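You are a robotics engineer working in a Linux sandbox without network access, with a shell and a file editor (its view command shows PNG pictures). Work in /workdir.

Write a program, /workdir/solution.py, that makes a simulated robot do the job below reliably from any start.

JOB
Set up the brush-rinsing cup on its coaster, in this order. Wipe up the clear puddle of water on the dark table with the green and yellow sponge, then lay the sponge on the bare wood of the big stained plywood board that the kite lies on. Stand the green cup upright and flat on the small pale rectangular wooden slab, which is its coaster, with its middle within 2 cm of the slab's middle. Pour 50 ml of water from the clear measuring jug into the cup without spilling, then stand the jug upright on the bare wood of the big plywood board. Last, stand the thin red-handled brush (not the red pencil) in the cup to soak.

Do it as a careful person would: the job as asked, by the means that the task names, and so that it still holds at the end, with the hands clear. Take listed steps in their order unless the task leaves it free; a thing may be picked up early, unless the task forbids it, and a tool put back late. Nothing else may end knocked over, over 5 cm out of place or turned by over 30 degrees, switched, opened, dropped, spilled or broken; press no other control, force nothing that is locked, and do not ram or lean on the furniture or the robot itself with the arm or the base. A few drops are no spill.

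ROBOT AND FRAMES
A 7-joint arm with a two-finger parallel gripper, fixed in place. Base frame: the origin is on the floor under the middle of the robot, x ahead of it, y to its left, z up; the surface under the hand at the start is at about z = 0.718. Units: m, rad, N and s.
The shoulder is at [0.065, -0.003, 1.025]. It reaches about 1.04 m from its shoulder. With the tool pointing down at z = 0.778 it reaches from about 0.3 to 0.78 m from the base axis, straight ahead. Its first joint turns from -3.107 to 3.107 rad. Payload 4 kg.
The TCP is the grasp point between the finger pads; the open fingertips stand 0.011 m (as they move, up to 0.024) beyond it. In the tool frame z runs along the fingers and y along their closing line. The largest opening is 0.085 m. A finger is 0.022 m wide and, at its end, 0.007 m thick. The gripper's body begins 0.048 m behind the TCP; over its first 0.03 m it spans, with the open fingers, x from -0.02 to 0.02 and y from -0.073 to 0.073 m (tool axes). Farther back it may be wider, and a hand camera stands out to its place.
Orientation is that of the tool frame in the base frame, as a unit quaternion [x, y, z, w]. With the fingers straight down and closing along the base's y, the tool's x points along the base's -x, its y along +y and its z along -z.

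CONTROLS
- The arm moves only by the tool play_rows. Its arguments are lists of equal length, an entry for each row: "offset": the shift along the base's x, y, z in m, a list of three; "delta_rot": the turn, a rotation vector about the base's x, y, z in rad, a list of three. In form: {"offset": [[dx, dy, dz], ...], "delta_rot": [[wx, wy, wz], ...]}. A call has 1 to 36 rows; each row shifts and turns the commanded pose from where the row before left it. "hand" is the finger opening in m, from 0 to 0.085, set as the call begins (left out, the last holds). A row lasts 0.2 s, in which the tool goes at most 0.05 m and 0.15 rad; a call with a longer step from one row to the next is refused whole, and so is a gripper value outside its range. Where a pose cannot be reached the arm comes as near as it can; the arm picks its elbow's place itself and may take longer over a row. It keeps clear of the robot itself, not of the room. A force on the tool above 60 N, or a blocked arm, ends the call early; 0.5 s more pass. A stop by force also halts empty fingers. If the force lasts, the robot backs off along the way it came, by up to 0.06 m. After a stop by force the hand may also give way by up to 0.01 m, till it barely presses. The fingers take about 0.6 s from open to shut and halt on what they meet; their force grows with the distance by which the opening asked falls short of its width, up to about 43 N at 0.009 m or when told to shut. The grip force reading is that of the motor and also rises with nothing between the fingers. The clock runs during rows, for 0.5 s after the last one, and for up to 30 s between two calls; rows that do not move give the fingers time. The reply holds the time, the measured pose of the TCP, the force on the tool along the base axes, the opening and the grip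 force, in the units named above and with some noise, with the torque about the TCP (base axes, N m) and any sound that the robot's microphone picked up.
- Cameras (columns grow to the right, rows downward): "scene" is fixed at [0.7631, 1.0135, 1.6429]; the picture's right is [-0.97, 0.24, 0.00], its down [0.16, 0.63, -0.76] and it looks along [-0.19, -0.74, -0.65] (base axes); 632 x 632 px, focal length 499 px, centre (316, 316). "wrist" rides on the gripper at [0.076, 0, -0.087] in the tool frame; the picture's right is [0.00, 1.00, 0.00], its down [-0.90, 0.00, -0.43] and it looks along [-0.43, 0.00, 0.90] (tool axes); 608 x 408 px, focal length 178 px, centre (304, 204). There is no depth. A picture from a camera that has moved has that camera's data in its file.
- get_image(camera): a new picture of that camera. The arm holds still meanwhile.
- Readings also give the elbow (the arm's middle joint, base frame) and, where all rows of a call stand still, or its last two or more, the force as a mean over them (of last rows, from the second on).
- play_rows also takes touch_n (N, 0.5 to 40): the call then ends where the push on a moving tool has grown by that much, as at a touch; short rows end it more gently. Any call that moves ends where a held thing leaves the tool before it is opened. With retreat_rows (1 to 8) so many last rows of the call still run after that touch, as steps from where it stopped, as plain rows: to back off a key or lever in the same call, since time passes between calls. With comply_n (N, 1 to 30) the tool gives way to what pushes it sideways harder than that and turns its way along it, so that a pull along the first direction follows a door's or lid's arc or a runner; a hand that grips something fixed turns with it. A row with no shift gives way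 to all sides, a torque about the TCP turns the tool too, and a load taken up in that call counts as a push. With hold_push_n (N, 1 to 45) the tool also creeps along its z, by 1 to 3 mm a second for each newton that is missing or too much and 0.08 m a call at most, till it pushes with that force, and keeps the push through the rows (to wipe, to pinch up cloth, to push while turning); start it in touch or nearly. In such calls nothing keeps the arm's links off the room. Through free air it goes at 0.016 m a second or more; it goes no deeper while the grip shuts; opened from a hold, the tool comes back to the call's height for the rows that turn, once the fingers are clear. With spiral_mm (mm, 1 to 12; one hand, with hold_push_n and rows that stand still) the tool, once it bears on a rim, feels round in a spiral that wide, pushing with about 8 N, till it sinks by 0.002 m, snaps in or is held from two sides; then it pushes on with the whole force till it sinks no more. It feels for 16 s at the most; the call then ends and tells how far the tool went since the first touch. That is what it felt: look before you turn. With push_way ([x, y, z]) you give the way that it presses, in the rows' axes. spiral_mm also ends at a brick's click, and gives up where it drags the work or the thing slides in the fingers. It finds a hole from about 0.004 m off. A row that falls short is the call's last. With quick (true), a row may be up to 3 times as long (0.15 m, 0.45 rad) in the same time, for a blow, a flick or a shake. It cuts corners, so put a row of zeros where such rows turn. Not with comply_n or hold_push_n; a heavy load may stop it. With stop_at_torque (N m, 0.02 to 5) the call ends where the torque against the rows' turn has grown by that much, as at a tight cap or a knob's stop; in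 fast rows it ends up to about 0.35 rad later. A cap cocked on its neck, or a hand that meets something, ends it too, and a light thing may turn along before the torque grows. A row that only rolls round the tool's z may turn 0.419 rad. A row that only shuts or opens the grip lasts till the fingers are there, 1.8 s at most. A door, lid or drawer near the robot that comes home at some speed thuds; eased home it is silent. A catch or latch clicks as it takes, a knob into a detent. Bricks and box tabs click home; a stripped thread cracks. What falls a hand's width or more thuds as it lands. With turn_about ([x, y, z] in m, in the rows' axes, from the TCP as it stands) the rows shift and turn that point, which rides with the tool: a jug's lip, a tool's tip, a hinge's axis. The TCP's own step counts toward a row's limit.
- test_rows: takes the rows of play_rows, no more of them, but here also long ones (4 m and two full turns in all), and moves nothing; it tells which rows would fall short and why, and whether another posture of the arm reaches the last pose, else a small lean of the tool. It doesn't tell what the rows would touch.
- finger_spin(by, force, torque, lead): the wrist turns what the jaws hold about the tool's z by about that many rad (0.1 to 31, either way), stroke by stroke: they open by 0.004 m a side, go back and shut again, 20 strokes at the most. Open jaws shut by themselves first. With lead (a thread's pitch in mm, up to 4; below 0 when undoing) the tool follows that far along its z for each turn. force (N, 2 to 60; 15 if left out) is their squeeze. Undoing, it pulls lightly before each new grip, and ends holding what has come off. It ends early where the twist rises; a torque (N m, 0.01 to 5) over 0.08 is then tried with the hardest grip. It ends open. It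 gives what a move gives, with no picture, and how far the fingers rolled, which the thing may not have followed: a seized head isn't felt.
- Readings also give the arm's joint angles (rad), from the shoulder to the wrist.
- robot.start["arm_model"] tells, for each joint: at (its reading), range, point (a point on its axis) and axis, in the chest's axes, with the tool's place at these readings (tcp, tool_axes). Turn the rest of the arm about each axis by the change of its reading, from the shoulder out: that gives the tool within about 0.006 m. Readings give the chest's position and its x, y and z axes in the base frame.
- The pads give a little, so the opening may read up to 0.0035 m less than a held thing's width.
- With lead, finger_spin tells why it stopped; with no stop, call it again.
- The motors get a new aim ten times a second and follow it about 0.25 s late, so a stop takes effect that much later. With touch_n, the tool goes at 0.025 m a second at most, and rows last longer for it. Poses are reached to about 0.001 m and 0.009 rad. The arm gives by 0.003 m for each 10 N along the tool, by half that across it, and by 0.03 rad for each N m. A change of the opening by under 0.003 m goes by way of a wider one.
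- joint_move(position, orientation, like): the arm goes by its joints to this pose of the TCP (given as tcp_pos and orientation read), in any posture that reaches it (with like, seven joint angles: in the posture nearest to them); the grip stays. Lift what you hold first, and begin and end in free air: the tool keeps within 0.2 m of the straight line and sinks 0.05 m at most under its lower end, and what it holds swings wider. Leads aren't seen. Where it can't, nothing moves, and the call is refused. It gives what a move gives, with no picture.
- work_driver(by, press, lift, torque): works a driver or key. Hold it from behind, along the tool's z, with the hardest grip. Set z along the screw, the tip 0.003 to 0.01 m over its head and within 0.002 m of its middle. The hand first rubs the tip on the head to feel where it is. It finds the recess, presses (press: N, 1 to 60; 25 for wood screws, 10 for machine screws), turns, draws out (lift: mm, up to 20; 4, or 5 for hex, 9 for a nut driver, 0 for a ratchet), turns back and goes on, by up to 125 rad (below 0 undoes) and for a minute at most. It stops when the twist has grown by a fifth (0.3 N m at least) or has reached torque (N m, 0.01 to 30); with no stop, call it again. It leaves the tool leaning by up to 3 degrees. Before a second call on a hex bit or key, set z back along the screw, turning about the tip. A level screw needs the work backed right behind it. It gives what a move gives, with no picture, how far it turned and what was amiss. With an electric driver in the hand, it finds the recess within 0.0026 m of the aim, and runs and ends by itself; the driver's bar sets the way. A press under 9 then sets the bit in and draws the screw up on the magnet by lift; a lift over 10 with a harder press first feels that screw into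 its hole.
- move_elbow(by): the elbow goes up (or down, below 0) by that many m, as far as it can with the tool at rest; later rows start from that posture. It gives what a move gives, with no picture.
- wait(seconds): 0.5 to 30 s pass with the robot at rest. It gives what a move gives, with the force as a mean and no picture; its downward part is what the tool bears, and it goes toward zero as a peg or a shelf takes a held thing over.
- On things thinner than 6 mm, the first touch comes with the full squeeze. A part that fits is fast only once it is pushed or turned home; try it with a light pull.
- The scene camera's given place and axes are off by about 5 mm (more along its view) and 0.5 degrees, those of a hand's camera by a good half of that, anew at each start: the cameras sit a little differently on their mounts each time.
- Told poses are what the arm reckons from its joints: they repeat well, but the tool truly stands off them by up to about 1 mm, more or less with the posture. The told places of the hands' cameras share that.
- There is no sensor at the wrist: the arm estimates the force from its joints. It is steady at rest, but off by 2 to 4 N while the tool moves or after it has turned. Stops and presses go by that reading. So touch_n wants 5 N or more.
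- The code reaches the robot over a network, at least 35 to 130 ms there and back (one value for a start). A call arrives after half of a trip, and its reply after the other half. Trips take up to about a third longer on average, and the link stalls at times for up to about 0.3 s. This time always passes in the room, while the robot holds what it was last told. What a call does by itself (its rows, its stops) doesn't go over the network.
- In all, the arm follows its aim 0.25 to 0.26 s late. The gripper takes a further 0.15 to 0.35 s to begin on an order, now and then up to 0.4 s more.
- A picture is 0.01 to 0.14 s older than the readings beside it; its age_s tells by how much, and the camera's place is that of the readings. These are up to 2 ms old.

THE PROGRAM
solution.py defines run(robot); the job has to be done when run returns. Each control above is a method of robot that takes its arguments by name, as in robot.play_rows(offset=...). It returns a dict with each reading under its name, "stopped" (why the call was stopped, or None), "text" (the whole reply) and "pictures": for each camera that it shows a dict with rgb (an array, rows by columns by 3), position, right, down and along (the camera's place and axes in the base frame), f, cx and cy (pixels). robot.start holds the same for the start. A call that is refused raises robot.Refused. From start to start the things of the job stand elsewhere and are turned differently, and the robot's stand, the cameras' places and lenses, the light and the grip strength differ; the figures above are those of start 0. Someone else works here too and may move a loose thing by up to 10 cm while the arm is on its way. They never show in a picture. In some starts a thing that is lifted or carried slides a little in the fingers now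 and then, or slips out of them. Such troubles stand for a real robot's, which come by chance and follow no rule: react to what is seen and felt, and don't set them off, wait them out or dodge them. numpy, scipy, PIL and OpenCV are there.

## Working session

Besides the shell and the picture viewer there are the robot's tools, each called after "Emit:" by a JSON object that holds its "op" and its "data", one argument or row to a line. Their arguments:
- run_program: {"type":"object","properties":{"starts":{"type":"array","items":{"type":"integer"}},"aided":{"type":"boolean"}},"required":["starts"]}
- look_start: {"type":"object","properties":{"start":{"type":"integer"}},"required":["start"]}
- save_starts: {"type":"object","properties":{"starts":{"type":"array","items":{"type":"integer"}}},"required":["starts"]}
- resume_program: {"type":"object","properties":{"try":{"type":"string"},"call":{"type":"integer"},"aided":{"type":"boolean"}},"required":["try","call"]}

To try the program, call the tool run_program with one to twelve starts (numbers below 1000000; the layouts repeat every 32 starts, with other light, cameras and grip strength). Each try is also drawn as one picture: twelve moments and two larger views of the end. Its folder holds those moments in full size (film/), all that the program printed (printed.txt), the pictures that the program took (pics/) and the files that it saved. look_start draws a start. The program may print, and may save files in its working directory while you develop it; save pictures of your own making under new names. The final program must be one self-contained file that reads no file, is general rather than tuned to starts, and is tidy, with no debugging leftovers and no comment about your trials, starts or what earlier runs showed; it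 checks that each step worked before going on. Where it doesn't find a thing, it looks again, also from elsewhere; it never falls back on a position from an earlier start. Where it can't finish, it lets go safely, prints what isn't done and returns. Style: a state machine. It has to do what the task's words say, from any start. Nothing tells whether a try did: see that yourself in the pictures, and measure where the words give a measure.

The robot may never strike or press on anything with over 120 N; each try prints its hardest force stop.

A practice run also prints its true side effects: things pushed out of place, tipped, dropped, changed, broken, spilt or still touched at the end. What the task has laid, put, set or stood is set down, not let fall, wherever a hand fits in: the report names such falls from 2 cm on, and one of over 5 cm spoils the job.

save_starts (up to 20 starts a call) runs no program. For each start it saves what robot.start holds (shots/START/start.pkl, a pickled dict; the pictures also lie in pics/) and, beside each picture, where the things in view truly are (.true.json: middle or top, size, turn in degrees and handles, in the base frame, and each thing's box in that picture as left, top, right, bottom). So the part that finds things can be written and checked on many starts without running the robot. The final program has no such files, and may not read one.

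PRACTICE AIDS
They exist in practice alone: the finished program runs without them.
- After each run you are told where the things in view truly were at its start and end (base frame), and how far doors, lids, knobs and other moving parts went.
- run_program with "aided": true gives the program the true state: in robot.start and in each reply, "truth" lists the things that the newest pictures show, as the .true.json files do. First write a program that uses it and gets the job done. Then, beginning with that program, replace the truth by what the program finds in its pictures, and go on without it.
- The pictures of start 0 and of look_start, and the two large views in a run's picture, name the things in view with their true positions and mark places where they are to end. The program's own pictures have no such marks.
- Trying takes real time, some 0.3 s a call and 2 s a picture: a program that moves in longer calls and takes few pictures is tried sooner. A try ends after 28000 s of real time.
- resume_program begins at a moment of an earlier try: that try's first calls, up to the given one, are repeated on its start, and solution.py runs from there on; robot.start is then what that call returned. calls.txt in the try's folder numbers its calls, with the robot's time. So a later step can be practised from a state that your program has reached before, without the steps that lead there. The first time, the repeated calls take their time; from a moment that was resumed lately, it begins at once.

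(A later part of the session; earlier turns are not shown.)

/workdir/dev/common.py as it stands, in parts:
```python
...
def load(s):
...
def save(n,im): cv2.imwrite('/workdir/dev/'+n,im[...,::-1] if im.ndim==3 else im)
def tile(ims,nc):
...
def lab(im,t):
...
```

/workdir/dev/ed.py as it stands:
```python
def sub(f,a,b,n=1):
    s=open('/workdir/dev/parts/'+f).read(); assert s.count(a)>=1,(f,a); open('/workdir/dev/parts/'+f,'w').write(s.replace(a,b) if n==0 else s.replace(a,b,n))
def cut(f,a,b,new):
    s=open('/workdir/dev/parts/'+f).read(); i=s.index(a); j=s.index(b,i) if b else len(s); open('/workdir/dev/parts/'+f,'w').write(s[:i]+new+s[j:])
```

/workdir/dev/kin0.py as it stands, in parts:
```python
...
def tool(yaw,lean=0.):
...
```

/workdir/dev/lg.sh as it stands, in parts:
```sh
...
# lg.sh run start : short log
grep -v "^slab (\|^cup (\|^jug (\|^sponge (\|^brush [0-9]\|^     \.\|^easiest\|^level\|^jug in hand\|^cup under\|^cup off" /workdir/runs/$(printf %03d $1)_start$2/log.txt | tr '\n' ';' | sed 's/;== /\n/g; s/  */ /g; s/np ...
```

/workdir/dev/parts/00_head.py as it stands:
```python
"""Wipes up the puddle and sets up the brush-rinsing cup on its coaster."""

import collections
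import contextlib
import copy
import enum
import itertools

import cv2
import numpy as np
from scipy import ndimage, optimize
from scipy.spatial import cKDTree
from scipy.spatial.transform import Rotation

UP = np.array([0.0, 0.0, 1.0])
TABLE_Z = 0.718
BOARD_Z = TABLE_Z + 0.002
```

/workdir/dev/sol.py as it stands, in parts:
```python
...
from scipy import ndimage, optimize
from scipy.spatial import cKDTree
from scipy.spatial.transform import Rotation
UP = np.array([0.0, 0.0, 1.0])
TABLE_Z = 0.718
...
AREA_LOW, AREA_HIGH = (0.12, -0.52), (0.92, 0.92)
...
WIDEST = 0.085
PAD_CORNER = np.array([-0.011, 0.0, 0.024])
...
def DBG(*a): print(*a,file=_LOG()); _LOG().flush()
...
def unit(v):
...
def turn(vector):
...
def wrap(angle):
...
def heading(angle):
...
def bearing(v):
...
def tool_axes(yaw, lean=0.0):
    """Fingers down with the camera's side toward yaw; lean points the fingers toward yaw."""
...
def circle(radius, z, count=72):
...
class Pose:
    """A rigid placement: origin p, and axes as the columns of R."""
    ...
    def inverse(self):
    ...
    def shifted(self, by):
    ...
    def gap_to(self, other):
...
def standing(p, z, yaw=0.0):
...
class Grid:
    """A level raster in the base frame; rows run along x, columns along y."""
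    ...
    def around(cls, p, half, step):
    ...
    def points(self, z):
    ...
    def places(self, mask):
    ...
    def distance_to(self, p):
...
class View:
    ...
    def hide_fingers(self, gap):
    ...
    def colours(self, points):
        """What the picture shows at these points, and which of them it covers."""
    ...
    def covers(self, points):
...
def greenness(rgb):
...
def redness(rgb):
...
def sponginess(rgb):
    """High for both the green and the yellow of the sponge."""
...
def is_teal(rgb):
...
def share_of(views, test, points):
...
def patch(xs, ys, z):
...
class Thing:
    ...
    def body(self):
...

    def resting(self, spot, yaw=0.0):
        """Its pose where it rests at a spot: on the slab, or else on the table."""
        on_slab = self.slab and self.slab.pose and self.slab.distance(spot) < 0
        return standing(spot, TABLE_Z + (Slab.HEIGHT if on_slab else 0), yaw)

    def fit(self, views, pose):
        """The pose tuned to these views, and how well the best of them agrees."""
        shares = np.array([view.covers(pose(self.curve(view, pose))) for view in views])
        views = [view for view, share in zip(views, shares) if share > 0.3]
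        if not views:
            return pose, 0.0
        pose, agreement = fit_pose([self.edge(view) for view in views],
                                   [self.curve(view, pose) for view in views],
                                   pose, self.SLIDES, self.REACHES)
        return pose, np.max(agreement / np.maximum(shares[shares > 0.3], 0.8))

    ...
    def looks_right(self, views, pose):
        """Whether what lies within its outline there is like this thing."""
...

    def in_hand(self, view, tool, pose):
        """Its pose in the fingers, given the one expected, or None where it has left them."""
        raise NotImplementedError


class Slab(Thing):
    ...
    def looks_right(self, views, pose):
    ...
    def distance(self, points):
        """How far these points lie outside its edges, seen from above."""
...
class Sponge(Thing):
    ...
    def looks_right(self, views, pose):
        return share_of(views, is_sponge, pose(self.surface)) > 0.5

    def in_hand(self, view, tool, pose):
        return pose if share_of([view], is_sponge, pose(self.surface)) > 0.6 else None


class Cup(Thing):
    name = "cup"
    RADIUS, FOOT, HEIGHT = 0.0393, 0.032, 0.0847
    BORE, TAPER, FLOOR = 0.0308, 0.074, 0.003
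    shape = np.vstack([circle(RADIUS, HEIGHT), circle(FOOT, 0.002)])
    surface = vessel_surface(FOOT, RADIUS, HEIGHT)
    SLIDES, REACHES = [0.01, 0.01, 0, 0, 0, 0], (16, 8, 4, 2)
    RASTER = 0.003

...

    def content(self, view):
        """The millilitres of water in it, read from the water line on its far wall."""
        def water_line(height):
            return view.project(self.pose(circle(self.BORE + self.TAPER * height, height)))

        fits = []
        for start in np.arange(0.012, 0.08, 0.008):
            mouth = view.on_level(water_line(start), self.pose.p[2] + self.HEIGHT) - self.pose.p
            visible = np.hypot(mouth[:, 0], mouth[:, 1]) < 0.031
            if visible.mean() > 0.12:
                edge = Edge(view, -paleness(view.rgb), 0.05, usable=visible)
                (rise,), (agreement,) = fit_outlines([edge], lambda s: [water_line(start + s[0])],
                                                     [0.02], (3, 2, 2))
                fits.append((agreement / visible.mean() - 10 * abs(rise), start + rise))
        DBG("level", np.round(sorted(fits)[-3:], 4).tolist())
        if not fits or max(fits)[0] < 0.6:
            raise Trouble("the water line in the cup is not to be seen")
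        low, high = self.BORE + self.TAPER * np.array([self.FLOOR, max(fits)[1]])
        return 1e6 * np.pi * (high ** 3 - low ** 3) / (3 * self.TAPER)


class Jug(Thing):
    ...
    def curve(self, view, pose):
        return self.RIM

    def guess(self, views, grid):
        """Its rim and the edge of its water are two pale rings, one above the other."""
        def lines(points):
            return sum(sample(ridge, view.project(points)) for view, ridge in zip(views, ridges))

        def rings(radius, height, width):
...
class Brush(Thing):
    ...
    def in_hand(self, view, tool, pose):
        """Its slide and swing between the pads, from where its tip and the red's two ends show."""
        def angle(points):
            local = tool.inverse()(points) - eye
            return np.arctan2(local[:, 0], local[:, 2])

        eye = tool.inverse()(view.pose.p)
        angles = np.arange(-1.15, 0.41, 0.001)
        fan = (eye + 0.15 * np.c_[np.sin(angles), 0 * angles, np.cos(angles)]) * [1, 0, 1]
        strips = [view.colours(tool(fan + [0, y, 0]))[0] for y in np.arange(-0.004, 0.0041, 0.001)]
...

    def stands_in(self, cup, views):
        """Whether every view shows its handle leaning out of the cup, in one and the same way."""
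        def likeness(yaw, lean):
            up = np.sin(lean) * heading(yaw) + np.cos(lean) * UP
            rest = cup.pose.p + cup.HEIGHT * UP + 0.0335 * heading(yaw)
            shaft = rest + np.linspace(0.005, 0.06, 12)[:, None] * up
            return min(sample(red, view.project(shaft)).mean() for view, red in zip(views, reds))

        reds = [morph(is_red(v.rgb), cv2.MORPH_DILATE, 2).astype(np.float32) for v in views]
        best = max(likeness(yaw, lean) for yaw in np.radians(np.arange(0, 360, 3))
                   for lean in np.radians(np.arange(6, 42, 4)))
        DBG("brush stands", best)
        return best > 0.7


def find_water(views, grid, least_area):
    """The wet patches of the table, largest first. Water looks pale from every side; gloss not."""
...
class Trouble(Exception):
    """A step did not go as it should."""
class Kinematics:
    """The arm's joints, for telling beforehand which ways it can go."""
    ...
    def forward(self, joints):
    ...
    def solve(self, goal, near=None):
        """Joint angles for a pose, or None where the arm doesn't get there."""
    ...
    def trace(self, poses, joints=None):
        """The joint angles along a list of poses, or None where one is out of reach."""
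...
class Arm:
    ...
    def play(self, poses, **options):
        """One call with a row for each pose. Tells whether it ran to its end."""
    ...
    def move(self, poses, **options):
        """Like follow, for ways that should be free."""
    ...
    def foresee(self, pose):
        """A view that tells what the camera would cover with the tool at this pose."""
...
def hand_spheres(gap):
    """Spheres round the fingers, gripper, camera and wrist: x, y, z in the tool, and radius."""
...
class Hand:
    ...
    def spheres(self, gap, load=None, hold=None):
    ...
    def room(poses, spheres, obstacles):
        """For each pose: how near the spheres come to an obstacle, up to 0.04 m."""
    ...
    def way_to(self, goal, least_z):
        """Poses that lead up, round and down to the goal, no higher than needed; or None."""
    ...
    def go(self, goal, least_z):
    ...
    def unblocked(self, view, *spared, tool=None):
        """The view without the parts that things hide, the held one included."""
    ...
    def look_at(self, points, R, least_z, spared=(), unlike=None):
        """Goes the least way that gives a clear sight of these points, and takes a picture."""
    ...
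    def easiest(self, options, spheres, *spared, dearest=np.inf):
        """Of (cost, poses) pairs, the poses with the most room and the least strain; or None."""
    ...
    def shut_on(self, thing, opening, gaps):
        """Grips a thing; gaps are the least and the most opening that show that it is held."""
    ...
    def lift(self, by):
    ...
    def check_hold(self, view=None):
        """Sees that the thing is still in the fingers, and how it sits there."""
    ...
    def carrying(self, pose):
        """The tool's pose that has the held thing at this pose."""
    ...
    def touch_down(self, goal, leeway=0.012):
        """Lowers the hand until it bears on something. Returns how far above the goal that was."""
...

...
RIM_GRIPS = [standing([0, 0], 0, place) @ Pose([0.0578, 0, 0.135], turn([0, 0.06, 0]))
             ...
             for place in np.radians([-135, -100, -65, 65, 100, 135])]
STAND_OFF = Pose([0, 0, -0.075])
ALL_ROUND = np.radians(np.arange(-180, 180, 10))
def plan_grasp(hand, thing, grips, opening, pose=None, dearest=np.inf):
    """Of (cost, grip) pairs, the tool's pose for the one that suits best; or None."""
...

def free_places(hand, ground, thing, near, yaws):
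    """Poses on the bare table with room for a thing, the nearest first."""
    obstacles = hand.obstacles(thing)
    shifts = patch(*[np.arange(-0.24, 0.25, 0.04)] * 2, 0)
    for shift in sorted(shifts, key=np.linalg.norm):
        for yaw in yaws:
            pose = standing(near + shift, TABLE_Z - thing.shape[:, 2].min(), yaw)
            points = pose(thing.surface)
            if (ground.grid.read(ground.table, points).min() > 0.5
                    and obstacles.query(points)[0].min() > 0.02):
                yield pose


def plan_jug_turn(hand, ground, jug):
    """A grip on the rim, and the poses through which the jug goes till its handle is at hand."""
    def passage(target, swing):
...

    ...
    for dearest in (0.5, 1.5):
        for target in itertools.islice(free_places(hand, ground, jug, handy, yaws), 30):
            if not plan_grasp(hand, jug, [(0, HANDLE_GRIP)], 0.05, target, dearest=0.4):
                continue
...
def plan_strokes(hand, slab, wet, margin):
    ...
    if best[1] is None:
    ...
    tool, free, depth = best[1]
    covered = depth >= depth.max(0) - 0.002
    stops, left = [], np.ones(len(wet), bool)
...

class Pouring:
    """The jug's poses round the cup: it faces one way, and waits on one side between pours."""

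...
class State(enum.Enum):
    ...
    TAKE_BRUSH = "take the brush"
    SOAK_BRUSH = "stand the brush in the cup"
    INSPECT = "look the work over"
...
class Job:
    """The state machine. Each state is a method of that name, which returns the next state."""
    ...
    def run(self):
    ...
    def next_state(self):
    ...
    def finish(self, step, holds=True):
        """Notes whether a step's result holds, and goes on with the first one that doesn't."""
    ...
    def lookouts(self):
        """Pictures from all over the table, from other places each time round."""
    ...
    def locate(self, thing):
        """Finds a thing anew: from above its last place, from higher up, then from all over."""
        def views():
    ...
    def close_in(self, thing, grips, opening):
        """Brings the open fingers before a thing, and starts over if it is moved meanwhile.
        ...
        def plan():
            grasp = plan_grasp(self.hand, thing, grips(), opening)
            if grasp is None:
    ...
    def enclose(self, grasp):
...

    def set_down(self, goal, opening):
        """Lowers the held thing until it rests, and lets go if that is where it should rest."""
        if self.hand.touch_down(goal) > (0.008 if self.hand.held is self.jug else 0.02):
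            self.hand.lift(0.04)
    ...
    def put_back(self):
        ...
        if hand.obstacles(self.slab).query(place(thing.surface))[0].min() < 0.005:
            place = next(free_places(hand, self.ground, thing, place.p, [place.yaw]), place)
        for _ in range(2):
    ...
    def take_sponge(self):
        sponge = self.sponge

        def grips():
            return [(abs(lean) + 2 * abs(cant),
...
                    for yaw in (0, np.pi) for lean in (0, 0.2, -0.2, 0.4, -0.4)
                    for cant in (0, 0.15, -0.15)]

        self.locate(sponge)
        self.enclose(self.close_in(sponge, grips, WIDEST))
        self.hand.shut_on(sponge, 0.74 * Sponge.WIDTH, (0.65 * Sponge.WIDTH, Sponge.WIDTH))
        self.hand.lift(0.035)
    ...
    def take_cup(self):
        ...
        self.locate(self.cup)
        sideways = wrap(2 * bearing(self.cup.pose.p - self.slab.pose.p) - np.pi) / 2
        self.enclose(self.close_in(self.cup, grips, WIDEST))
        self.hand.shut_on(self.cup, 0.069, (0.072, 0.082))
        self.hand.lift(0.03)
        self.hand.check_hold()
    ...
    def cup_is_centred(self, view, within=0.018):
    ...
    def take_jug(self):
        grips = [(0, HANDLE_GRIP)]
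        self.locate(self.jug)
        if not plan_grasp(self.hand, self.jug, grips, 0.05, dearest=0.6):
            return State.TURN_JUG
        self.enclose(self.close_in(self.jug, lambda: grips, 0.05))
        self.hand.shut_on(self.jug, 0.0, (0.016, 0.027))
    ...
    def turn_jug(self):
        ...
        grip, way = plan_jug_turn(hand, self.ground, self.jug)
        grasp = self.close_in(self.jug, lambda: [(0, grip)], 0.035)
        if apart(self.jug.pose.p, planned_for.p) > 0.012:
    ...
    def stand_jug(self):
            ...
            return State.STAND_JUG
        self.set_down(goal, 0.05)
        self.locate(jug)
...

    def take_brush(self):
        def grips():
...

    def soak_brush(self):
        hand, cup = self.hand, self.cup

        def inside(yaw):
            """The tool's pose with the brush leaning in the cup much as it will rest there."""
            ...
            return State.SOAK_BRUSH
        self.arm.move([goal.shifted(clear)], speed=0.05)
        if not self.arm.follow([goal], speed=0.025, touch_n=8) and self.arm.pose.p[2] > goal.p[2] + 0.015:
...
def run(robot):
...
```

View /workdir/dev/a.png

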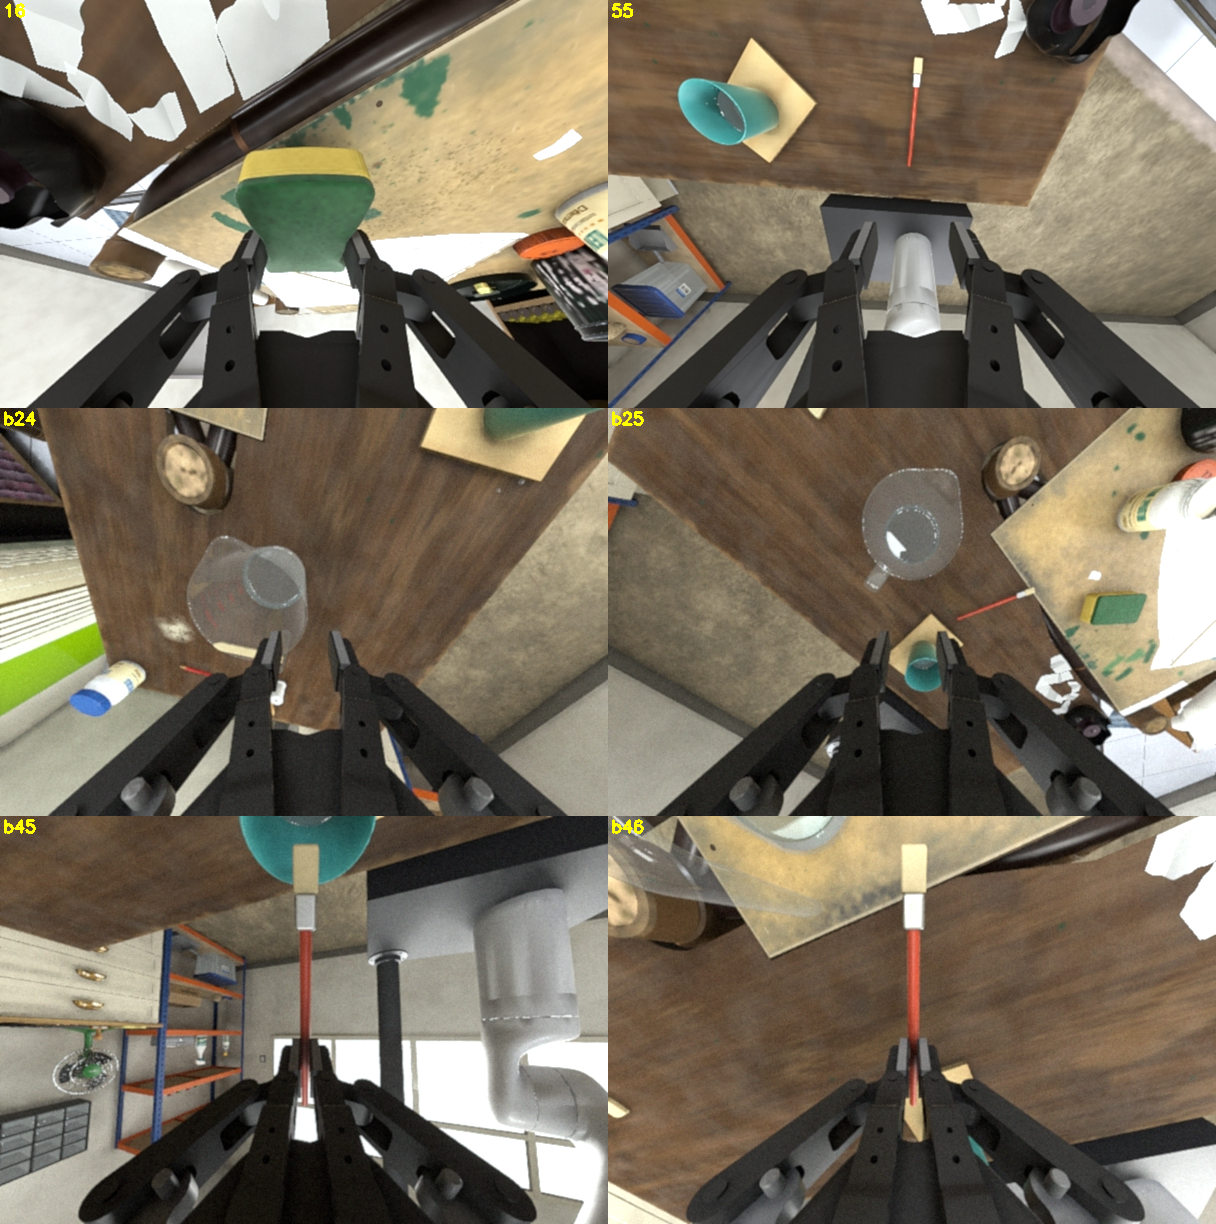

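```bash
cd /workdir/dev && sed -n '/pic 9/,/pic 13/p' ../runs/011_start13/log.txt | grep -v "^jug\|^cup\|^brush" | sed 's/np.float64//g; s/q \[[^]]*\]//' | cut -c1-150; python3 -c "
from common import *
import sol
b=views((11,13))
g=sol.Grid.around([.29,.33],.13,.0006)
ims=[lab(b[i].colours(g.points(.72))[0],i) for i in (6,17)]
save('a.png',np.vstack([tile([lab(b[i].rgb,i) for i in (12,13)],2),cv2.copyMakeBorder(np.hstack(ims),0,0,0,1216-2*ims[0].shape[1],0)]))"
```

```text
   pic 9
sponge ((0.94), [0.3886, -0.0226, 0.718], (21.8), True) ((0.94), [0.3886, -0.0226, 0.718], (21.9), True)
easiest 0.2
     . 23 44.6 [0.397, -0.0197, 0.7935] F [1.0, -1.7, -2.8] g 0.0851 0.0   
     . 24 47.1 [0.3898, -0.0226, 0.7495] F [-1.4, -1.0, -0.5] g 0.0851 0.0  {'touch_n': 8} 
     . 25 48.3 [0.3901, -0.0224, 0.7509] F [-3.1, -0.9, 3.9] g 0.0499 6.3  {'hand': 0.048100000000000004} 
     . 26 50.1 [0.3889, -0.0225, 0.7846] F [-1.4, 0.9, -0.5] g 0.0495 4.7   
   pic 10
== WIPE 50.1
     . 28 53.6 [0.3043, 0.2525, 0.7856] F [0.5, -1.1, -0.4] g 0.0495 4.5   
   pic 11
slab ((0.82), [0.3344, 0.2612, 0.718], (-5.6), True) ((0.82), [0.3344, 0.2612, 0.718], (-5.6), True)
     . 30 55.8 [0.2266, 0.2851, 0.7858] F [0.2, 0.5, -1.4] g 0.0495 4.5   
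   pic 12
slab ((0.49), [0.3343, 0.2619, 0.718], (-5.0), True) ((0.49), [0.3357, 0.2617, 0.718], (-5.0), True)
water [(5164, [0.26, 0.362])]
strokes 1.15 -10 8 0.0008
     . 32 60.7 [0.2577, 0.3621, 0.7758] F [-0.5, 0.6, -2.1] g 0.0495 4.8   
     . 33 63.1 [0.258, 0.3626, 0.7527] F [-0.5, 0.0, 3.6] g 0.0495 5.6  {'touch_n': 6} {'stopped in row 9': "toucht"}
touch 0.0018
     . 34 65.2 [0.258, 0.3626, 0.7528] F [-0.9, -0.4, 2.8] g 0.0495 5.4  wait 
     . 35 72.7 [0.2975, 0.3573, 0.753] F [-0.9, -1.2, 2.5] g 0.0495 5.2   
     . 36 80.3 [0.2432, 0.3812, 0.753] F [-0.2, 1.0, 2.2] g 0.0495 5.2   
     . 37 87.9 [0.2583, 0.3627, 0.7525] F [-1.8, -2.0, 2.8] g 0.0495 5.7   
     . 38 89.7 [0.2589, 0.3622, 0.7869] F [-0.5, -1.8, 1.6] g 0.0495 4.6   
== WIPE 89.7
     . 39 91.7 [0.1894, 0.314, 0.7867] F [0.5, -1.2, 1.1] g 0.0495 4.3   
   pic 13
```

View /workdir/dev/a.png

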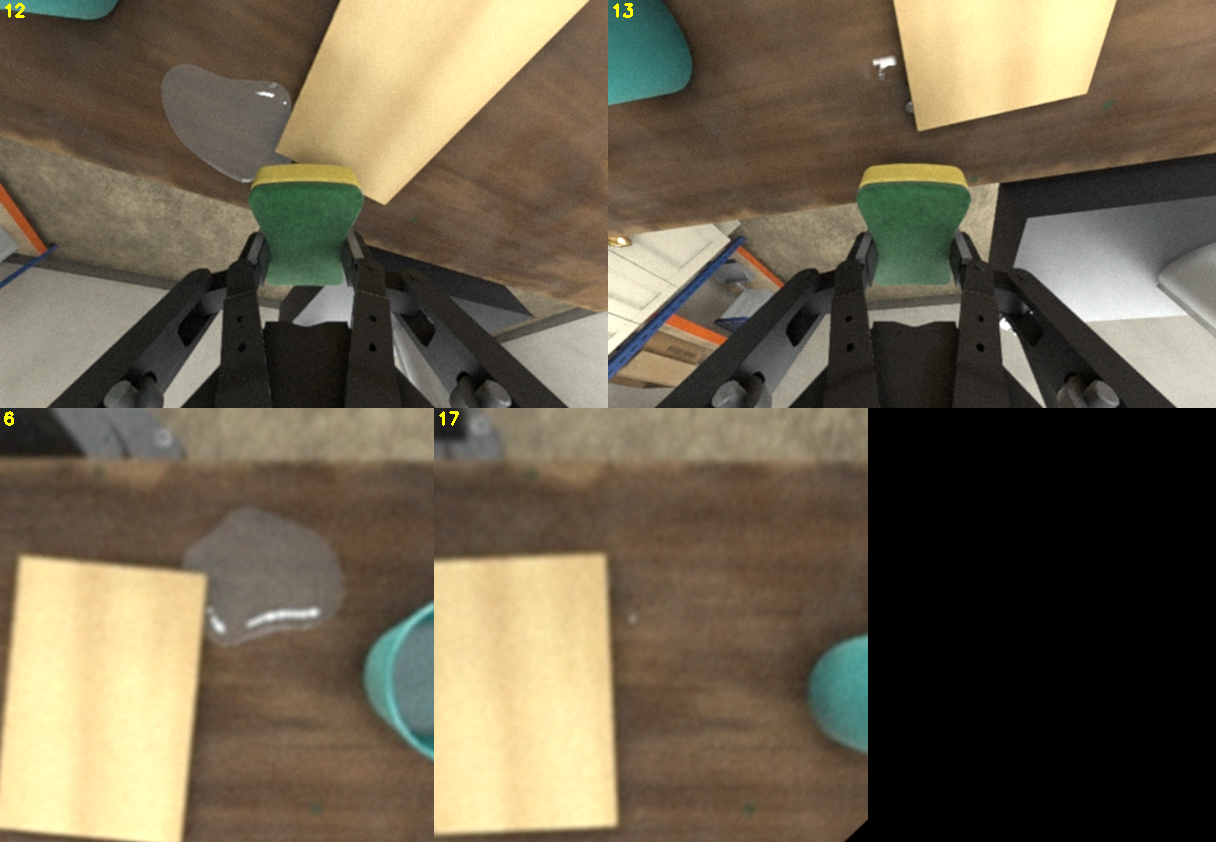

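```bash
cd /workdir/dev && cat > t5.py <<'E'
from common import *
from sol import *
import sol
sol.DBG=lambda *a:0
V=views((10,3))[:8]
pud=find_water(V,Grid(AREA_LOW,AREA_HIGH,.002),.0018)
pud=[p for p in pud if abs(p[:,0].mean()-.258)<.02][0]-[0,-.03]; np.save('puddle.npy',pud); print(len(pud))
out=[]
for s in range(32):
    d,t=load(s); by=t['plywood work board'].get('top',t['plywood work board'].get('centre'))[1]; b=t['dye sample board']
    sl=Slab(); sl.pose=standing(b['centre'],TABLE_Z,np.radians(b['yaw']+90)); P=pud+[0,by]
    c=t['rinse cup']['centre']; j=t['measuring jug']['centre']
    out.append((s,int(100*np.mean(sl.distance(P)<0)),int(1000*sl.distance(P).min()),int(1000*(np.hypot(*(P-c[:2]).T).min()-.032)),int(1000*(np.hypot(*(P-j[:2]).T).min()-.052))))
print(out)
E
python3 t5.py
```

```text
1415
[(0, 0, 9, 20, 218), (1, 0, 9, 31, 162), (2, 0, 9, 31, 236), (3, 0, 15, 31, 122), (4, 0, 9, 29, 200), (5, 0, 21, 34, 213), (6, 0, 9, 31, 220), (7, 0, 21, 31, 199), (8, 0, 8, 31, 237), (9, 0, 9, 29, 133), (10, 0, 20, 31, 135), (11, 0, 18, 31, 134), (12, 0, 9, 42, 158), (13, 2, -8, 31, 238), (14, 0, 9, 12, 215), (15, 0, 9, 25, 189), (16, 0, 9, 22, 213), (17, 0, 9, 48, 210), (18, 0, 9, 22, 168), (19, 4, -6, 46, 199), (20, 0, 9, 31, 188), (21, 0, 9, 18, 199), (22, 0, 9, 31, 215), (23, 0, 9, 32, 239), (24, 0, 9, 31, 177), (25, 0, 9, 14, 151), (26, 0, 8, 12, 148), (27, 0, 9, 24, 213), (28, 0, 9, 49, 181), (29, 0, 9, 31, 127), (30, 0, 9, 31, 206), (31, 0, 9, 19, 179)]
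```

```bash
cd /workdir/dev && cat > t6.py <<'E'
from common import *
from sol import *
import sol
d,t=load(7); K=Kinematics(d); print(K.low.round(2),K.high.round(2),K.pivot)
print([ (s,Kinematics(load(s)[0]).points[1].round(3).tolist()) for s in range(0,8)])
for x in np.arange(.28,.42,.02):
    print(round(x,2),[None if (q:=K.solve(Pose([x,0.02,z],tool_axes(0,l)))) is None else q[[1,3,5]].round(2).tolist() for z,l in ((.745,0),(.778,0),(.745,.25),(.745,-.2))])
V=views((11,13)); 
for i in (44,45,46,52,53,54,62,69,78):
    v=V[i]; tool=v.tool
    pose=tool@Pose(PAD_CORNER)@Pose([-.13,0,-.003],tool_axes(0,.05)).inverse()
    xs=np.arange(-.09,-.02,.0005); ys=np.arange(-.009,.009,.0002)
    rgb=v.colours(pose(patch(xs,ys,0)).reshape(len(xs),-1,3))[0]
    out=[]
    for L in (redness(rgb),-greenness(rgb)):
        p=L[xs<-.05].mean(0); dd=ndimage.gaussian_filter1d(p,2,order=1); a,b=ys[dd.argmax()],ys[dd.argmin()]
        n=ndimage.gaussian_filter1d(L[:,(ys>a)&(ys<b)].mean(1),2,order=1)
        out+=[round((b-a)*1000,1),round(xs[n.argmin()]*1000,1)]
    print(i,out,round(np.arccos(-tool.R[2,2]),2),v.f)
E
python3 t6.py
```

```text
[-2.95 -2.1  -2.95  0.28 -2.95 -1.94 -2.95] [2.95 2.1  2.95 2.43 2.95 1.94 2.95] [ 0.06   -0.0001  0.    ]
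[(0, [0.065, -0.003, 1.025]), (1, [0.065, -0.002, 1.025]), (2, [0.062, -0.005, 1.025]), (3, [0.065, -0.002, 1.025]), (4, [0.06, -0.005, 1.025]), (5, [0.055, -0.003, 1.025]), (6, [0.059, -0.005, 1.025]), (7, [0.061, -0.005, 1.025])]
0.28 [None, None, None, [0.64, 2.4, 0.29]]
0.3 [None, None, None, [0.65, 2.34, 0.35]]
0.32 [None, None, None, [0.66, 2.28, 0.4]]
0.34 [[0.62, 2.41, 0.11], [0.51, 2.39, 0.24], None, [0.68, 2.21, 0.45]]
0.36 [[0.63, 2.34, 0.17], [0.53, 2.33, 0.29], None, [0.69, 2.15, 0.5]]
0.38 [[0.64, 2.28, 0.22], [0.55, 2.27, 0.33], None, [0.71, 2.08, 0.55]]
0.4 [[0.66, 2.22, 0.27], [0.57, 2.2, 0.37], None, [0.73, 2.01, 0.6]]
44 [np.float64(7.2), np.float64(-37.5), np.float64(8.4), np.float64(-38.0)] 0.05 177.8
45 [np.float64(6.6), np.float64(-38.5), np.float64(6.0), np.float64(-38.5)] 1.05 177.8
46 [np.float64(7.0), np.float64(-37.5), np.float64(7.8), np.float64(-38.0)] 0.04 177.8
52 [np.float64(7.0), np.float64(-36.5), np.float64(8.2), np.float64(-36.5)] 0.06 177.8
53 [np.float64(6.8), np.float64(-37.5), np.float64(6.2), np.float64(-37.5)] 1.05 177.8
54 [np.float64(7.0), np.float64(-37.0), np.float64(7.6), np.float64(-37.0)] 0.05 177.8
62 [np.float64(7.0), np.float64(-37.0), np.float64(7.8), np.float64(-37.0)] 0.04 177.8
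69 [np.float64(6.6), np.float64(-38.0), np.float64(6.0), np.float64(-38.0)] 1.05 177.8
78 [np.float64(7.0), np.float64(-37.5), np.float64(7.8), np.float64(-38.0)] 0.04 177.8
```

```bash
cd /workdir/dev && python3 - <<'E'
from ed import *
f='30_things.py'; j='60_job.py'
sub(f,'''        return pose if share_of([view], is_sponge, pose(self.surface)) > 0.6 else None
''','''        return pose if self.looks_right([view], pose) else None
''')
sub(f,'''        return share_of(views, is_sponge, pose(self.surface)) > 0.5
''','''        return share_of(views, lambda rgb: sponginess(rgb) > 0.25, pose(self.surface)) > 0.6
''')
cut(f,'''    def in_hand(self, view, tool, pose):
        return pose if self.looks_right''','''class Cup''','''
''')
cut(f,'''    def in_hand(self, view, tool, pose):
        return pose if share_of([view], is_teal''','''    def content''','')
sub(f,'''or None where it has left them."""
        raise NotImplementedError''','''or None where it has left them."""
        return pose if self.looks_right([view], pose) else None''')
sub(f,'''                                   pose, self.SLIDES, self.REACHES)''','''                                   pose, self.slides(views, pose), self.REACHES)''')
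sub(f,'''    def resting(self, spot''','''    def slides(self, views, pose):
        """How far a guess may be off, in the ways that these views can tell."""
        return self.SLIDES

    def resting(self, spot''')
sub(f,'''        return self.RIM

''','''        return self.RIM

    def slides(self, views, pose):
        spout = pose(self.RIM[range(-6, 7)])
        return self.SLIDES if any(view.covers(spout) > 0.9 for view in views) else Cup.SLIDES

''')
cut(f,'''        """Its slide and swing between the pads''','''    def stands_in(''','''        """The end of the red shows how far it has slid, and its width how far it has swung."""
        xs, ys = np.arange(-0.095, 0.01, 0.0005), np.arange(-0.009, 0.009, 0.0001)
        red = redness(view.colours(pose(patch(xs, ys, 0)).reshape(len(xs), -1, 3))[0])
        shaft = ndimage.gaussian_filter(red, (2, 10)).max(1)
        if shaft[:30].mean() < 25:
            return None
        end = 30 + np.argmax(shaft[30:] < 0.5 * shaft[:30].mean())
        slope = ndimage.gaussian_filter1d(red[:end].mean(0), 4, order=1)
        farther = self.THICKNESS / max(ys[slope.argmin()] - ys[slope.argmax()], 0.004)
        neck = pose([xs[end], 0, 0])
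        if abs(farther - 1) > 0.12:
            neck = view.pose.p + farther * (neck - view.pose.p)
        along = unit(neck - pose(pose.inverse()(tool(PAD_CORNER)) * [1, 0, 0]))
        across = unit(pose.R[:, 1] - (pose.R[:, 1] @ along) * along)
        DBG("brush in hand", round(xs[end] + self.HEAD, 4), round(farther, 2), round(shaft[:30].mean()))
        return Pose(neck + self.HEAD * along, np.c_[along, across, np.cross(along, across)])

''')
sub(f,'''    def content(self, view):''','''    def seems_unmoved(self, view):
        """Whether as much of its rim as this view covers is where it was."""
        inner, outer = (self.pose(circle(radius, self.HEIGHT)) for radius in (0.033, 0.048))
        return (share_of([view], lambda rgb: ~is_teal(rgb), inner) < 0.4
                and share_of([view], is_teal, outer) < 0.3)

    def content(self, view):''')
s=open('parts/'+f).read().replace('\n\n\n\nclass','\n\n\nclass'); open('parts/'+f,'w').write(s)

sub('00_head.py','from scipy.spatial import cKDTree','from scipy.sparse import csgraph\nfrom scipy.spatial import cKDTree')
cut(j,'''    covered = depth >= depth.max(0) - 0.002''','''class Pouring''','''    DBG("strokes", round(best[0], 2), round(np.degrees(tool.yaw)), depth.max(0).min().round(4))
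    return [tool.shifted(p) for p in round_trip(free, depth >= depth.max(0) - 0.002, wet.mean(0))]


def round_trip(places, covers, middle):
    """A tour through neighbouring places, from the middle out and back, that covers all."""
    stops, left = [], np.ones(covers.shape[1], bool)
    while left.any():
        stops.append(np.argmax(covers[:, left].sum(1) - np.hypot(*(places[:, :2] - middle).T)))
        left &= ~covers[stops[-1]]
    tree, home = cKDTree(places), places[stops[0]]
    ring = sorted(stops[1:], key=lambda stop: bearing(places[stop] - home))
    links, tour = tree.sparse_distance_matrix(tree, 0.0095).tocsr(), stops[:1]
    for stop in [*ring, *ring[:1], *tree.query(home + circle(0.008, 0, 4))[1], stops[0]]:
        onward = csgraph.dijkstra(links, indices=stop, return_predecessors=True)[1]
        while onward[tour[-1]] >= 0:
            tour.append(onward[tour[-1]])
    return places[tour]


''')
sub(j,'''STAND_OFF = Pose(''','''SOAKING_GRIPS = [(5 * abs(back - 0.13) + 0.5 * (0.45 - lean),
                  Pose([-back, 0, -0.003], tool_axes(0, lean)) @ Pose(-PAD_CORNER))
                 for back in (0.115, 0.13, 0.145) for lean in (0.45, 0.25, 0.05)]
SHIFTING_GRIPS = [(5 * abs(back - 0.11) + abs(lean),
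                   Pose([-back, 0, -0.003], tool_axes(yaw, lean))
                   @ Pose(-PAD_CORNER * [np.sign(lean), 1, 1]))
                  for back in np.arange(0.05, 0.165, 0.015) for yaw in (0, np.pi)
                  for lean in (0, 0.25, -0.25, 0.5, -0.5)]
STAND_OFF = Pose(''')
sub(j,'''    SOAK_BRUSH = ''','''    SHIFT_BRUSH = "lay the brush where it is at hand"
    SOAK_BRUSH = ''')
cut(j,'''    def take_brush(self):''','''    def soak_brush(self):''','''    def pinch_brush(self, grips):
        grasp = self.close_in(self.brush, grips, 0.024)
        self.arm.move([grasp.shifted(0.02 * UP)], speed=0.08)
        self.hand.touch_down(grasp)
        self.arm.play([self.arm.pose.shifted(0.0012 * UP)])
        self.hand.shut_on(self.brush, 0.0, (0.003, 0.011))
        self.hand.lift(0.03)

    def take_brush(self):
        self.locate(self.brush)
        if not plan_grasp(self.hand, self.brush, SOAKING_GRIPS, 0.024, dearest=1.0):
            return State.SHIFT_BRUSH
        self.pinch_brush(SOAKING_GRIPS)
        self.hand.check_hold()
        return self.next_state()

    def shift_brush(self):
        hand, brush = self.hand, self.brush
        self.pinch_brush(SHIFTING_GRIPS)
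        yaws = brush.pose.yaw + np.radians([0, 45, -45, 90, -90, 135, -135, 180])
        for place in free_places(hand, self.ground, brush, yaws):
            goal = hand.carrying(place)
            if (plan_grasp(hand, brush, SOAKING_GRIPS, 0.024, place, dearest=0.6)
                    and hand.easiest([(0, [goal @ STAND_OFF, goal])], hand.spheres(0.024), dearest=1.0)
                    and hand.way_to(goal.shifted(0.025 * UP), self.arm.pose.p[2])):
                hand.go(goal.shifted(0.025 * UP), self.arm.pose.p[2])
                self.set_down(goal, 0.024)
                return State.TAKE_BRUSH
        raise Trouble("no place on the table is free for the brush")

''')
cut(j,'''        def inside(yaw):''','''        self.arm.move([goal.shifted(clear)]''','''        def inside(yaw, slope=np.radians(63)):
            """The tool's pose with the brush leaning in the cup much as it will rest there."""
            tip = cup.pose.p + 0.015 * heading(yaw) + (Cup.FLOOR + 0.004) * UP
            return hand.carrying(Pose(tip, turn(yaw * UP) @ turn([0, slope, 0])))

        clear = (Cup.HEIGHT + 0.02) * UP
        options = [(0.05 * self.arm.pose.gap_to(goal)[1],
                    [goal, goal @ STAND_OFF, goal.shifted(clear), level.shifted(1.3 * clear)])
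                   for goal, level in ((inside(yaw), inside(yaw, 0)) for yaw in ALL_ROUND)]
        poses = hand.easiest(options, hand.spheres(0.03), cup)
        if poses is None:
            raise Trouble("the hand can't get to the cup")
        yaw = (poses[0] @ hand.hold).yaw
        view = hand.look_at(cup.pose(circle(0.075, Cup.HEIGHT)), poses[3].R, poses[3].p[2], self.things)
        if not self.sight(cup, view):
            raise Trouble("the cup is not where it was")
        if not self.cup_is_centred(view):
            return self.finish(State.STAND_CUP, False)
        hand.go(inside(yaw).shifted(clear), poses[3].p[2])
        view = self.arm.look()
        hand.check_hold(view)
        goal = inside(yaw)
        if not cup.seems_unmoved(hand.unblocked(view, *self.things)):
            return State.SOAK_BRUSH
''')
cut(j,'''def free_places(''','''def plan_jug_turn''','''def free_places(hand, ground, thing, yaws, near=None):
    """Poses on the bare table with room for a thing, the nearest first."""
    obstacles, middle = hand.obstacles(thing), thing.shape.mean(0)
    near = thing.middle() if near is None else near
    for shift in sorted(patch(*[np.arange(-0.24, 0.25, 0.04)] * 2, 0), key=np.linalg.norm):
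        for yaw in yaws:
            pose = standing(near + shift - turn(yaw * UP) @ middle,
                            TABLE_Z - thing.shape[:, 2].min(), yaw)
            points = pose(thing.surface)
            if (ground.grid.read(ground.table, points).min() > 0.5
                    and obstacles.query(points)[0].min() > 0.02):
                yield pose


''')
sub(j,'free_places(hand, ground, jug, handy, yaws)','free_places(hand, ground, jug, yaws, handy)')
sub(j,'free_places(hand, self.ground, thing, place.p, [place.yaw])','free_places(hand, self.ground, thing, [place.yaw])')
# plain grip lists
sub(j,'plan_grasp(self.hand, thing, grips(), opening)','plan_grasp(self.hand, thing, grips, opening)')
sub(j,'''        sponge = self.sponge

        def grips():
            return [(abs(lean) + 2 * abs(cant),
                     Pose([0, 0, Sponge.HEIGHT + 0.001], tool_axes(yaw, lean) @ turn([cant, 0, 0])))
                    for yaw in (0, np.pi) for lean in (0, 0.2, -0.2, 0.4, -0.4)
                    for cant in (0, 0.15, -0.15)]

        self.locate(sponge)
        self.enclose(self.close_in(sponge, grips, WIDEST))
        self.hand.shut_on(sponge,''','''        self.locate(self.sponge)
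        self.enclose(self.close_in(self.sponge, SPONGE_GRIPS, WIDEST))
        self.hand.shut_on(self.sponge,''')
sub(j,'''HANDLE_GRIP = Pose([-0.087, 0, 0.133], tool_axes(0, 0.75))''','''SPONGE_GRIPS = [(abs(lean) + 2 * abs(cant),
                 Pose([0, 0, Sponge.HEIGHT + 0.001], tool_axes(yaw, lean) @ turn([cant, 0, 0])))
                for yaw in (0, np.pi) for lean in (0, 0.2, -0.2, 0.4, -0.4)
                for cant in (0, 0.15, -0.15)]
HANDLE_GRIPS = [(0, Pose([-0.087, 0, 0.133], tool_axes(0, 0.75)))]''')
sub(j,'[(0, HANDLE_GRIP)], 0.05, target','HANDLE_GRIPS, 0.05, target')
sub(j,'''        grips = [(0, HANDLE_GRIP)]
        self.locate(self.jug)
        if not plan_grasp(self.hand, self.jug, grips, 0.05, dearest=0.6):
            return State.TURN_JUG
        self.enclose(self.close_in(self.jug, lambda: grips, 0.05))''','''        self.locate(self.jug)
        if not plan_grasp(self.hand, self.jug, HANDLE_GRIPS, 0.05, dearest=0.75):
            return State.TURN_JUG
        self.enclose(self.close_in(self.jug, HANDLE_GRIPS, 0.05))''')
sub(j,'lambda: [(0, grip)]','[(0, grip)]')
sub(j,'''        def grips():
            return [(0.1 * abs(wrap(yaw - sideways)), Pose([0, 0, Cup.HEIGHT - 0.018], tool_axes(yaw)))
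                    for yaw in ALL_ROUND]

''','')
sub(j,'''- np.pi) / 2
''','''- np.pi) / 2
        grips = [(0.1 * abs(wrap(yaw - sideways)), Pose([0, 0, Cup.HEIGHT - 0.018], tool_axes(yaw)))
                 for yaw in ALL_ROUND]
''')
sub(j,'''    def set_down(self, goal, opening):''','''    def set_down(self, goal, opening, tolerance=0.02):''')
sub(j,'(0.008 if self.hand.held is self.jug else 0.02)','tolerance')
sub(j,'self.set_down(goal, 0.05)','self.set_down(goal, 0.05, tolerance=0.012)')
E
sh build.sh
cat > mock.py <<'E'
"""Planning test: true places instead of vision, my own kinematics instead of the robot."""
from common import *
import sol,sys,time,io,contextlib
from sol import *
sol.DBG=lambda *a:0; sol.DBG_READING=lambda *a:0; sol.DBG_PIC=lambda *a:0
class Refused(Exception): pass
class Robot:
    Refused=Refused
    def __init__(s,d):
        s.start=d; s.K=Kinematics(d); s.K.low-=.08; s.K.high+=.08
        s.q=np.array(d['joint angles']); s.pose=s.K.forward(s.q)[0]; s.gap=.085; s.t=0; s.short=0
        s.start=dict(d,**s.read())
    def read(s,stopped=None):
        return {'t':s.t,'tcp_pos':s.pose.p,'orientation':Rotation.from_matrix(s.pose.R).as_quat(),'joint angles':s.q,'finger_gap':s.gap,'finger_force':5,'stopped':stopped,'text':stopped or ''}
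    def play_rows(s,offset,delta_rot,hand=None,touch_n=None):
        assert len(offset)<=36
        if hand is not None: s.gap=hand
        for o,r in zip(offset,delta_rot):
            if np.linalg.norm(o)>.05 or np.linalg.norm(r)>.15: raise Refused('row too long')
            p=Pose(s.pose.p+o,turn(r)@s.pose.R); q=s.K.solve(p,s.q); s.t+=.2
            if q is None: return s.read('fell short')
            s.pose,s.q=p,q; s.job.watch()
        s.t+=.6
        return s.read()
    def joint_move(s,position,orientation,like):
        s.pose=Pose(position,Rotation.from_quat(orientation).as_matrix()); s.q=np.array(like); s.t+=3; return s.read()
    def wait(s,seconds): s.t+=seconds; return s.read()
class J(Job):
    def setup(s,t,seed):
        rng=np.random.default_rng(seed); R=np.radians
        by=t['plywood work board'].get('top',t['plywood work board'].get('centre'))[1]; s.by=by
        g=lambda n:(np.array(t[n]['centre']),R(t[n]['yaw']))
        c,y=g('dye sample board'); s.slab.pose=standing(c,TABLE_Z,y+R(90))
        c,y=g('rinse cup'); s.cup.pose=standing(c,TABLE_Z)
        c,y=g('sponge'); s.sponge.pose=standing(c,TABLE_Z,y)
        c,y=g('measuring jug'); s.jug.pose=standing(c-.016*heading(y),TABLE_Z,y+np.pi)
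        c,y=g('glue brush'); s.brush.pose=standing(c+.0865*heading(y),TABLE_Z+.0035,y)
        s.pud=np.load('puddle.npy')+[0,by]
        G=s.ground.grid
        s.ground.table=(G.x>.195)&((G.x<.585)|(G.y>by+.45))&(G.y>by-.3)&(G.y<by+.68)&~((G.x>.44)&(G.y<by+.01))&(G.x<.72)
        s.ground.board=(G.x>.625)&(G.x<.8)&(G.y>by-.1)&(G.y<by+.32)&(G.distance_to([.713,by+.113])>.014)&(G.distance_to([.725,by-.035])>.01)
        s.moved=''
        if seed:
            th=s.things[seed%5]; old=th.pose; s.moved=th.name
            for _ in range(200):
                th.pose=Pose(old.p+rng.uniform(.05,.1)*heading(rng.uniform(0,7)),turn(rng.uniform(-.4,.4)*UP*(th is not s.cup))@old.R)
                P=th.pose(th.surface)
                if s.hand.obstacles(th).query(P)[0].min()>.01 and P[:,0].min()>.2 and P[:,0].max()<.65 and cKDTree(s.pud).query(P[:,:2])[0].min()>.005: break
            else: th.pose=old
        s.arm.robot.job=s; s.least=(1,''); s.trace=[]
        def look():
            v=s.arm.foresee(s.arm.pose); v.told=v.pose; v.open=np.zeros_like(v.open); v.open[2:-2,2:-2]=1; v.hide_fingers(s.arm.gap); s.arm.newest=v; return v
        s.arm.look=look
        h=s.hand
        h.check_hold=lambda view=None:None
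        def touch(goal,leeway=0): s.arm.move([goal]); return 0.
        h.touch_down=touch
        so=h.shut_on
        h.shut_on=lambda th,o,gaps: so(th,max(o,(gaps[0]+gaps[1])/2) if th is not s.sponge else o,gaps)
        s.ground.map_board=lambda v:None
        s.slab.looks_right=lambda *a:True; s.cup.seems_unmoved=lambda v:True; s.brush.stands_in=lambda *a:True
        s.cup.fit=lambda v,p:(p,1.); s.cup.content=lambda v:65+max(0,np.degrees(s.last_tilt or 0)-69)*12.5
    def watch(s):
        h=s.hand; r=h.room([s.arm.robot.pose],h.spheres(s.arm.gap,h.held,h.hold) if h.held in (s.jug,) else hand_spheres(s.arm.gap)[[7,8,16,17,18,19,20,21,22,23,24]],h.obstacles(s.slab))[0]
        s.least=min(s.least,(round(r,3),s.trace[-1] if s.trace else ''))
    def survey(s): s.puddle=s.pud; list(s.lookouts()); return s.next_state()
    def sight(s,thing,*views,**k): return max(v.covers(thing.body()) for v in views)>.6
    def notice_moves(s,v): pass
    def water_left(s):
        sol.find_water=lambda *a:[]
        return Job.water_left(s)
for st in State:
    n=st.name.lower()
    if hasattr(J,n):
        def mk(f,n):
            def w(s): s.trace.append(n); return f(s)
            return w
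        setattr(J,n,mk(getattr(J,n),n))
def one(a):
    s,seed=a; d,t=load(s); j=J(Robot(d)); j.setup(t,seed); o=io.StringIO(); t0=time.time()
    with contextlib.redirect_stdout(o): j.run()
    L=[l for l in dict.fromkeys(o.getvalue().splitlines()) if not l.startswith(('Poured','The job is done'))]
    return s,seed,j.moved,[x for x in j.trace if x in('turn_jug','shift_brush')],j.least,round(time.time()-t0),L
if __name__=='__main__':
    import multiprocessing as mp
    jobs=eval(sys.argv[1]); n=0; T=0; tj=sb=0
    for r in mp.Pool(2).imap(one,jobs):
        n+=1; T=max(T,r[5]); tj+='turn_jug' in r[3]; sb+='shift_brush' in r[3]
        if r[-1] or r[4][0]<.004 or len(r[3])>len(set(r[3])): print(*r,flush=True)
    print(n,'runs; longest',T,'turn',tj,'shift',sb)
E
python3 -c "
from common import *
for s in (0,3,7,13): print(load(s)[1]['sponge'])"; OMP_NUM_THREADS=1 OPENBLAS_NUM_THREADS=1 python3 mock.py "[(s,0) for s in range(32)]"
```

```text
{'name': 'sponge', 'centre': [0.413, -0.025, 0.734], 'corners': [[0.464, -0.009, 0.735], [0.378, 0.016, 0.721], [0.362, -0.041, 0.735], [0.448, -0.066, 0.747]], 'top_z': 0.75, 'box': [133, 186, 170, 228]}
{'name': 'sponge', 'centre': [0.35, -0.009, 0.734], 'corners': [[0.402, 0.004, 0.735], [0.318, 0.034, 0.721], [0.298, -0.023, 0.735], [0.382, -0.052, 0.747]], 'top_z': 0.75, 'box': [175, 189, 206, 226]}
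{'name': 'sponge', 'centre': [0.322, -0.103, 0.734], 'corners': [[0.375, -0.11, 0.747], [0.349, -0.056, 0.721], [0.269, -0.096, 0.721], [0.295, -0.15, 0.735]], 'top_z': 0.75, 'box': [275, 50, 325, 118]}
{'name': 'sponge', 'centre': [0.388, -0.023, 0.734], 'corners': [[0.441, -0.035, 0.735], [0.419, 0.021, 0.721], [0.335, -0.012, 0.721], [0.357, -0.067, 0.721]], 'top_z': 0.75, 'box': [203, 112, 248, 159]}multiprocessing.pool.RemoteTraceback: 
"""
Traceback (most recent call last):
  File "/workdir/dev/mock.py", line 80, in one
    s,seed=a; d,t=load(s); j=J(Robot(d)); j.setup(t,seed); o=io.StringIO(); t0=time.time()
                                          ~~~~~~~^^^^^^^^
  File "/workdir/dev/mock.py", line 35, in setup
    c,y=g('sponge'); s.sponge.pose=standing(c,TABLE_Z,y)
        ~^^^^^^^^^^
  File "/workdir/dev/mock.py", line 32, in <lambda>
    g=lambda n:(np.array(t[n]['centre']),R(t[n]['yaw']))
                                           ~~~~^^^^^^^
KeyError: 'yaw'
"""

The above exception was the direct cause of the following exception:

Traceback (most recent call last):
  File "/workdir/dev/mock.py", line 87, in <module>
    for r in mp.Pool(2).imap(one,jobs):
             ~~~~~~~~~~~~~~~^^^^^^^^^^
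KeyError: 'yaw'
```

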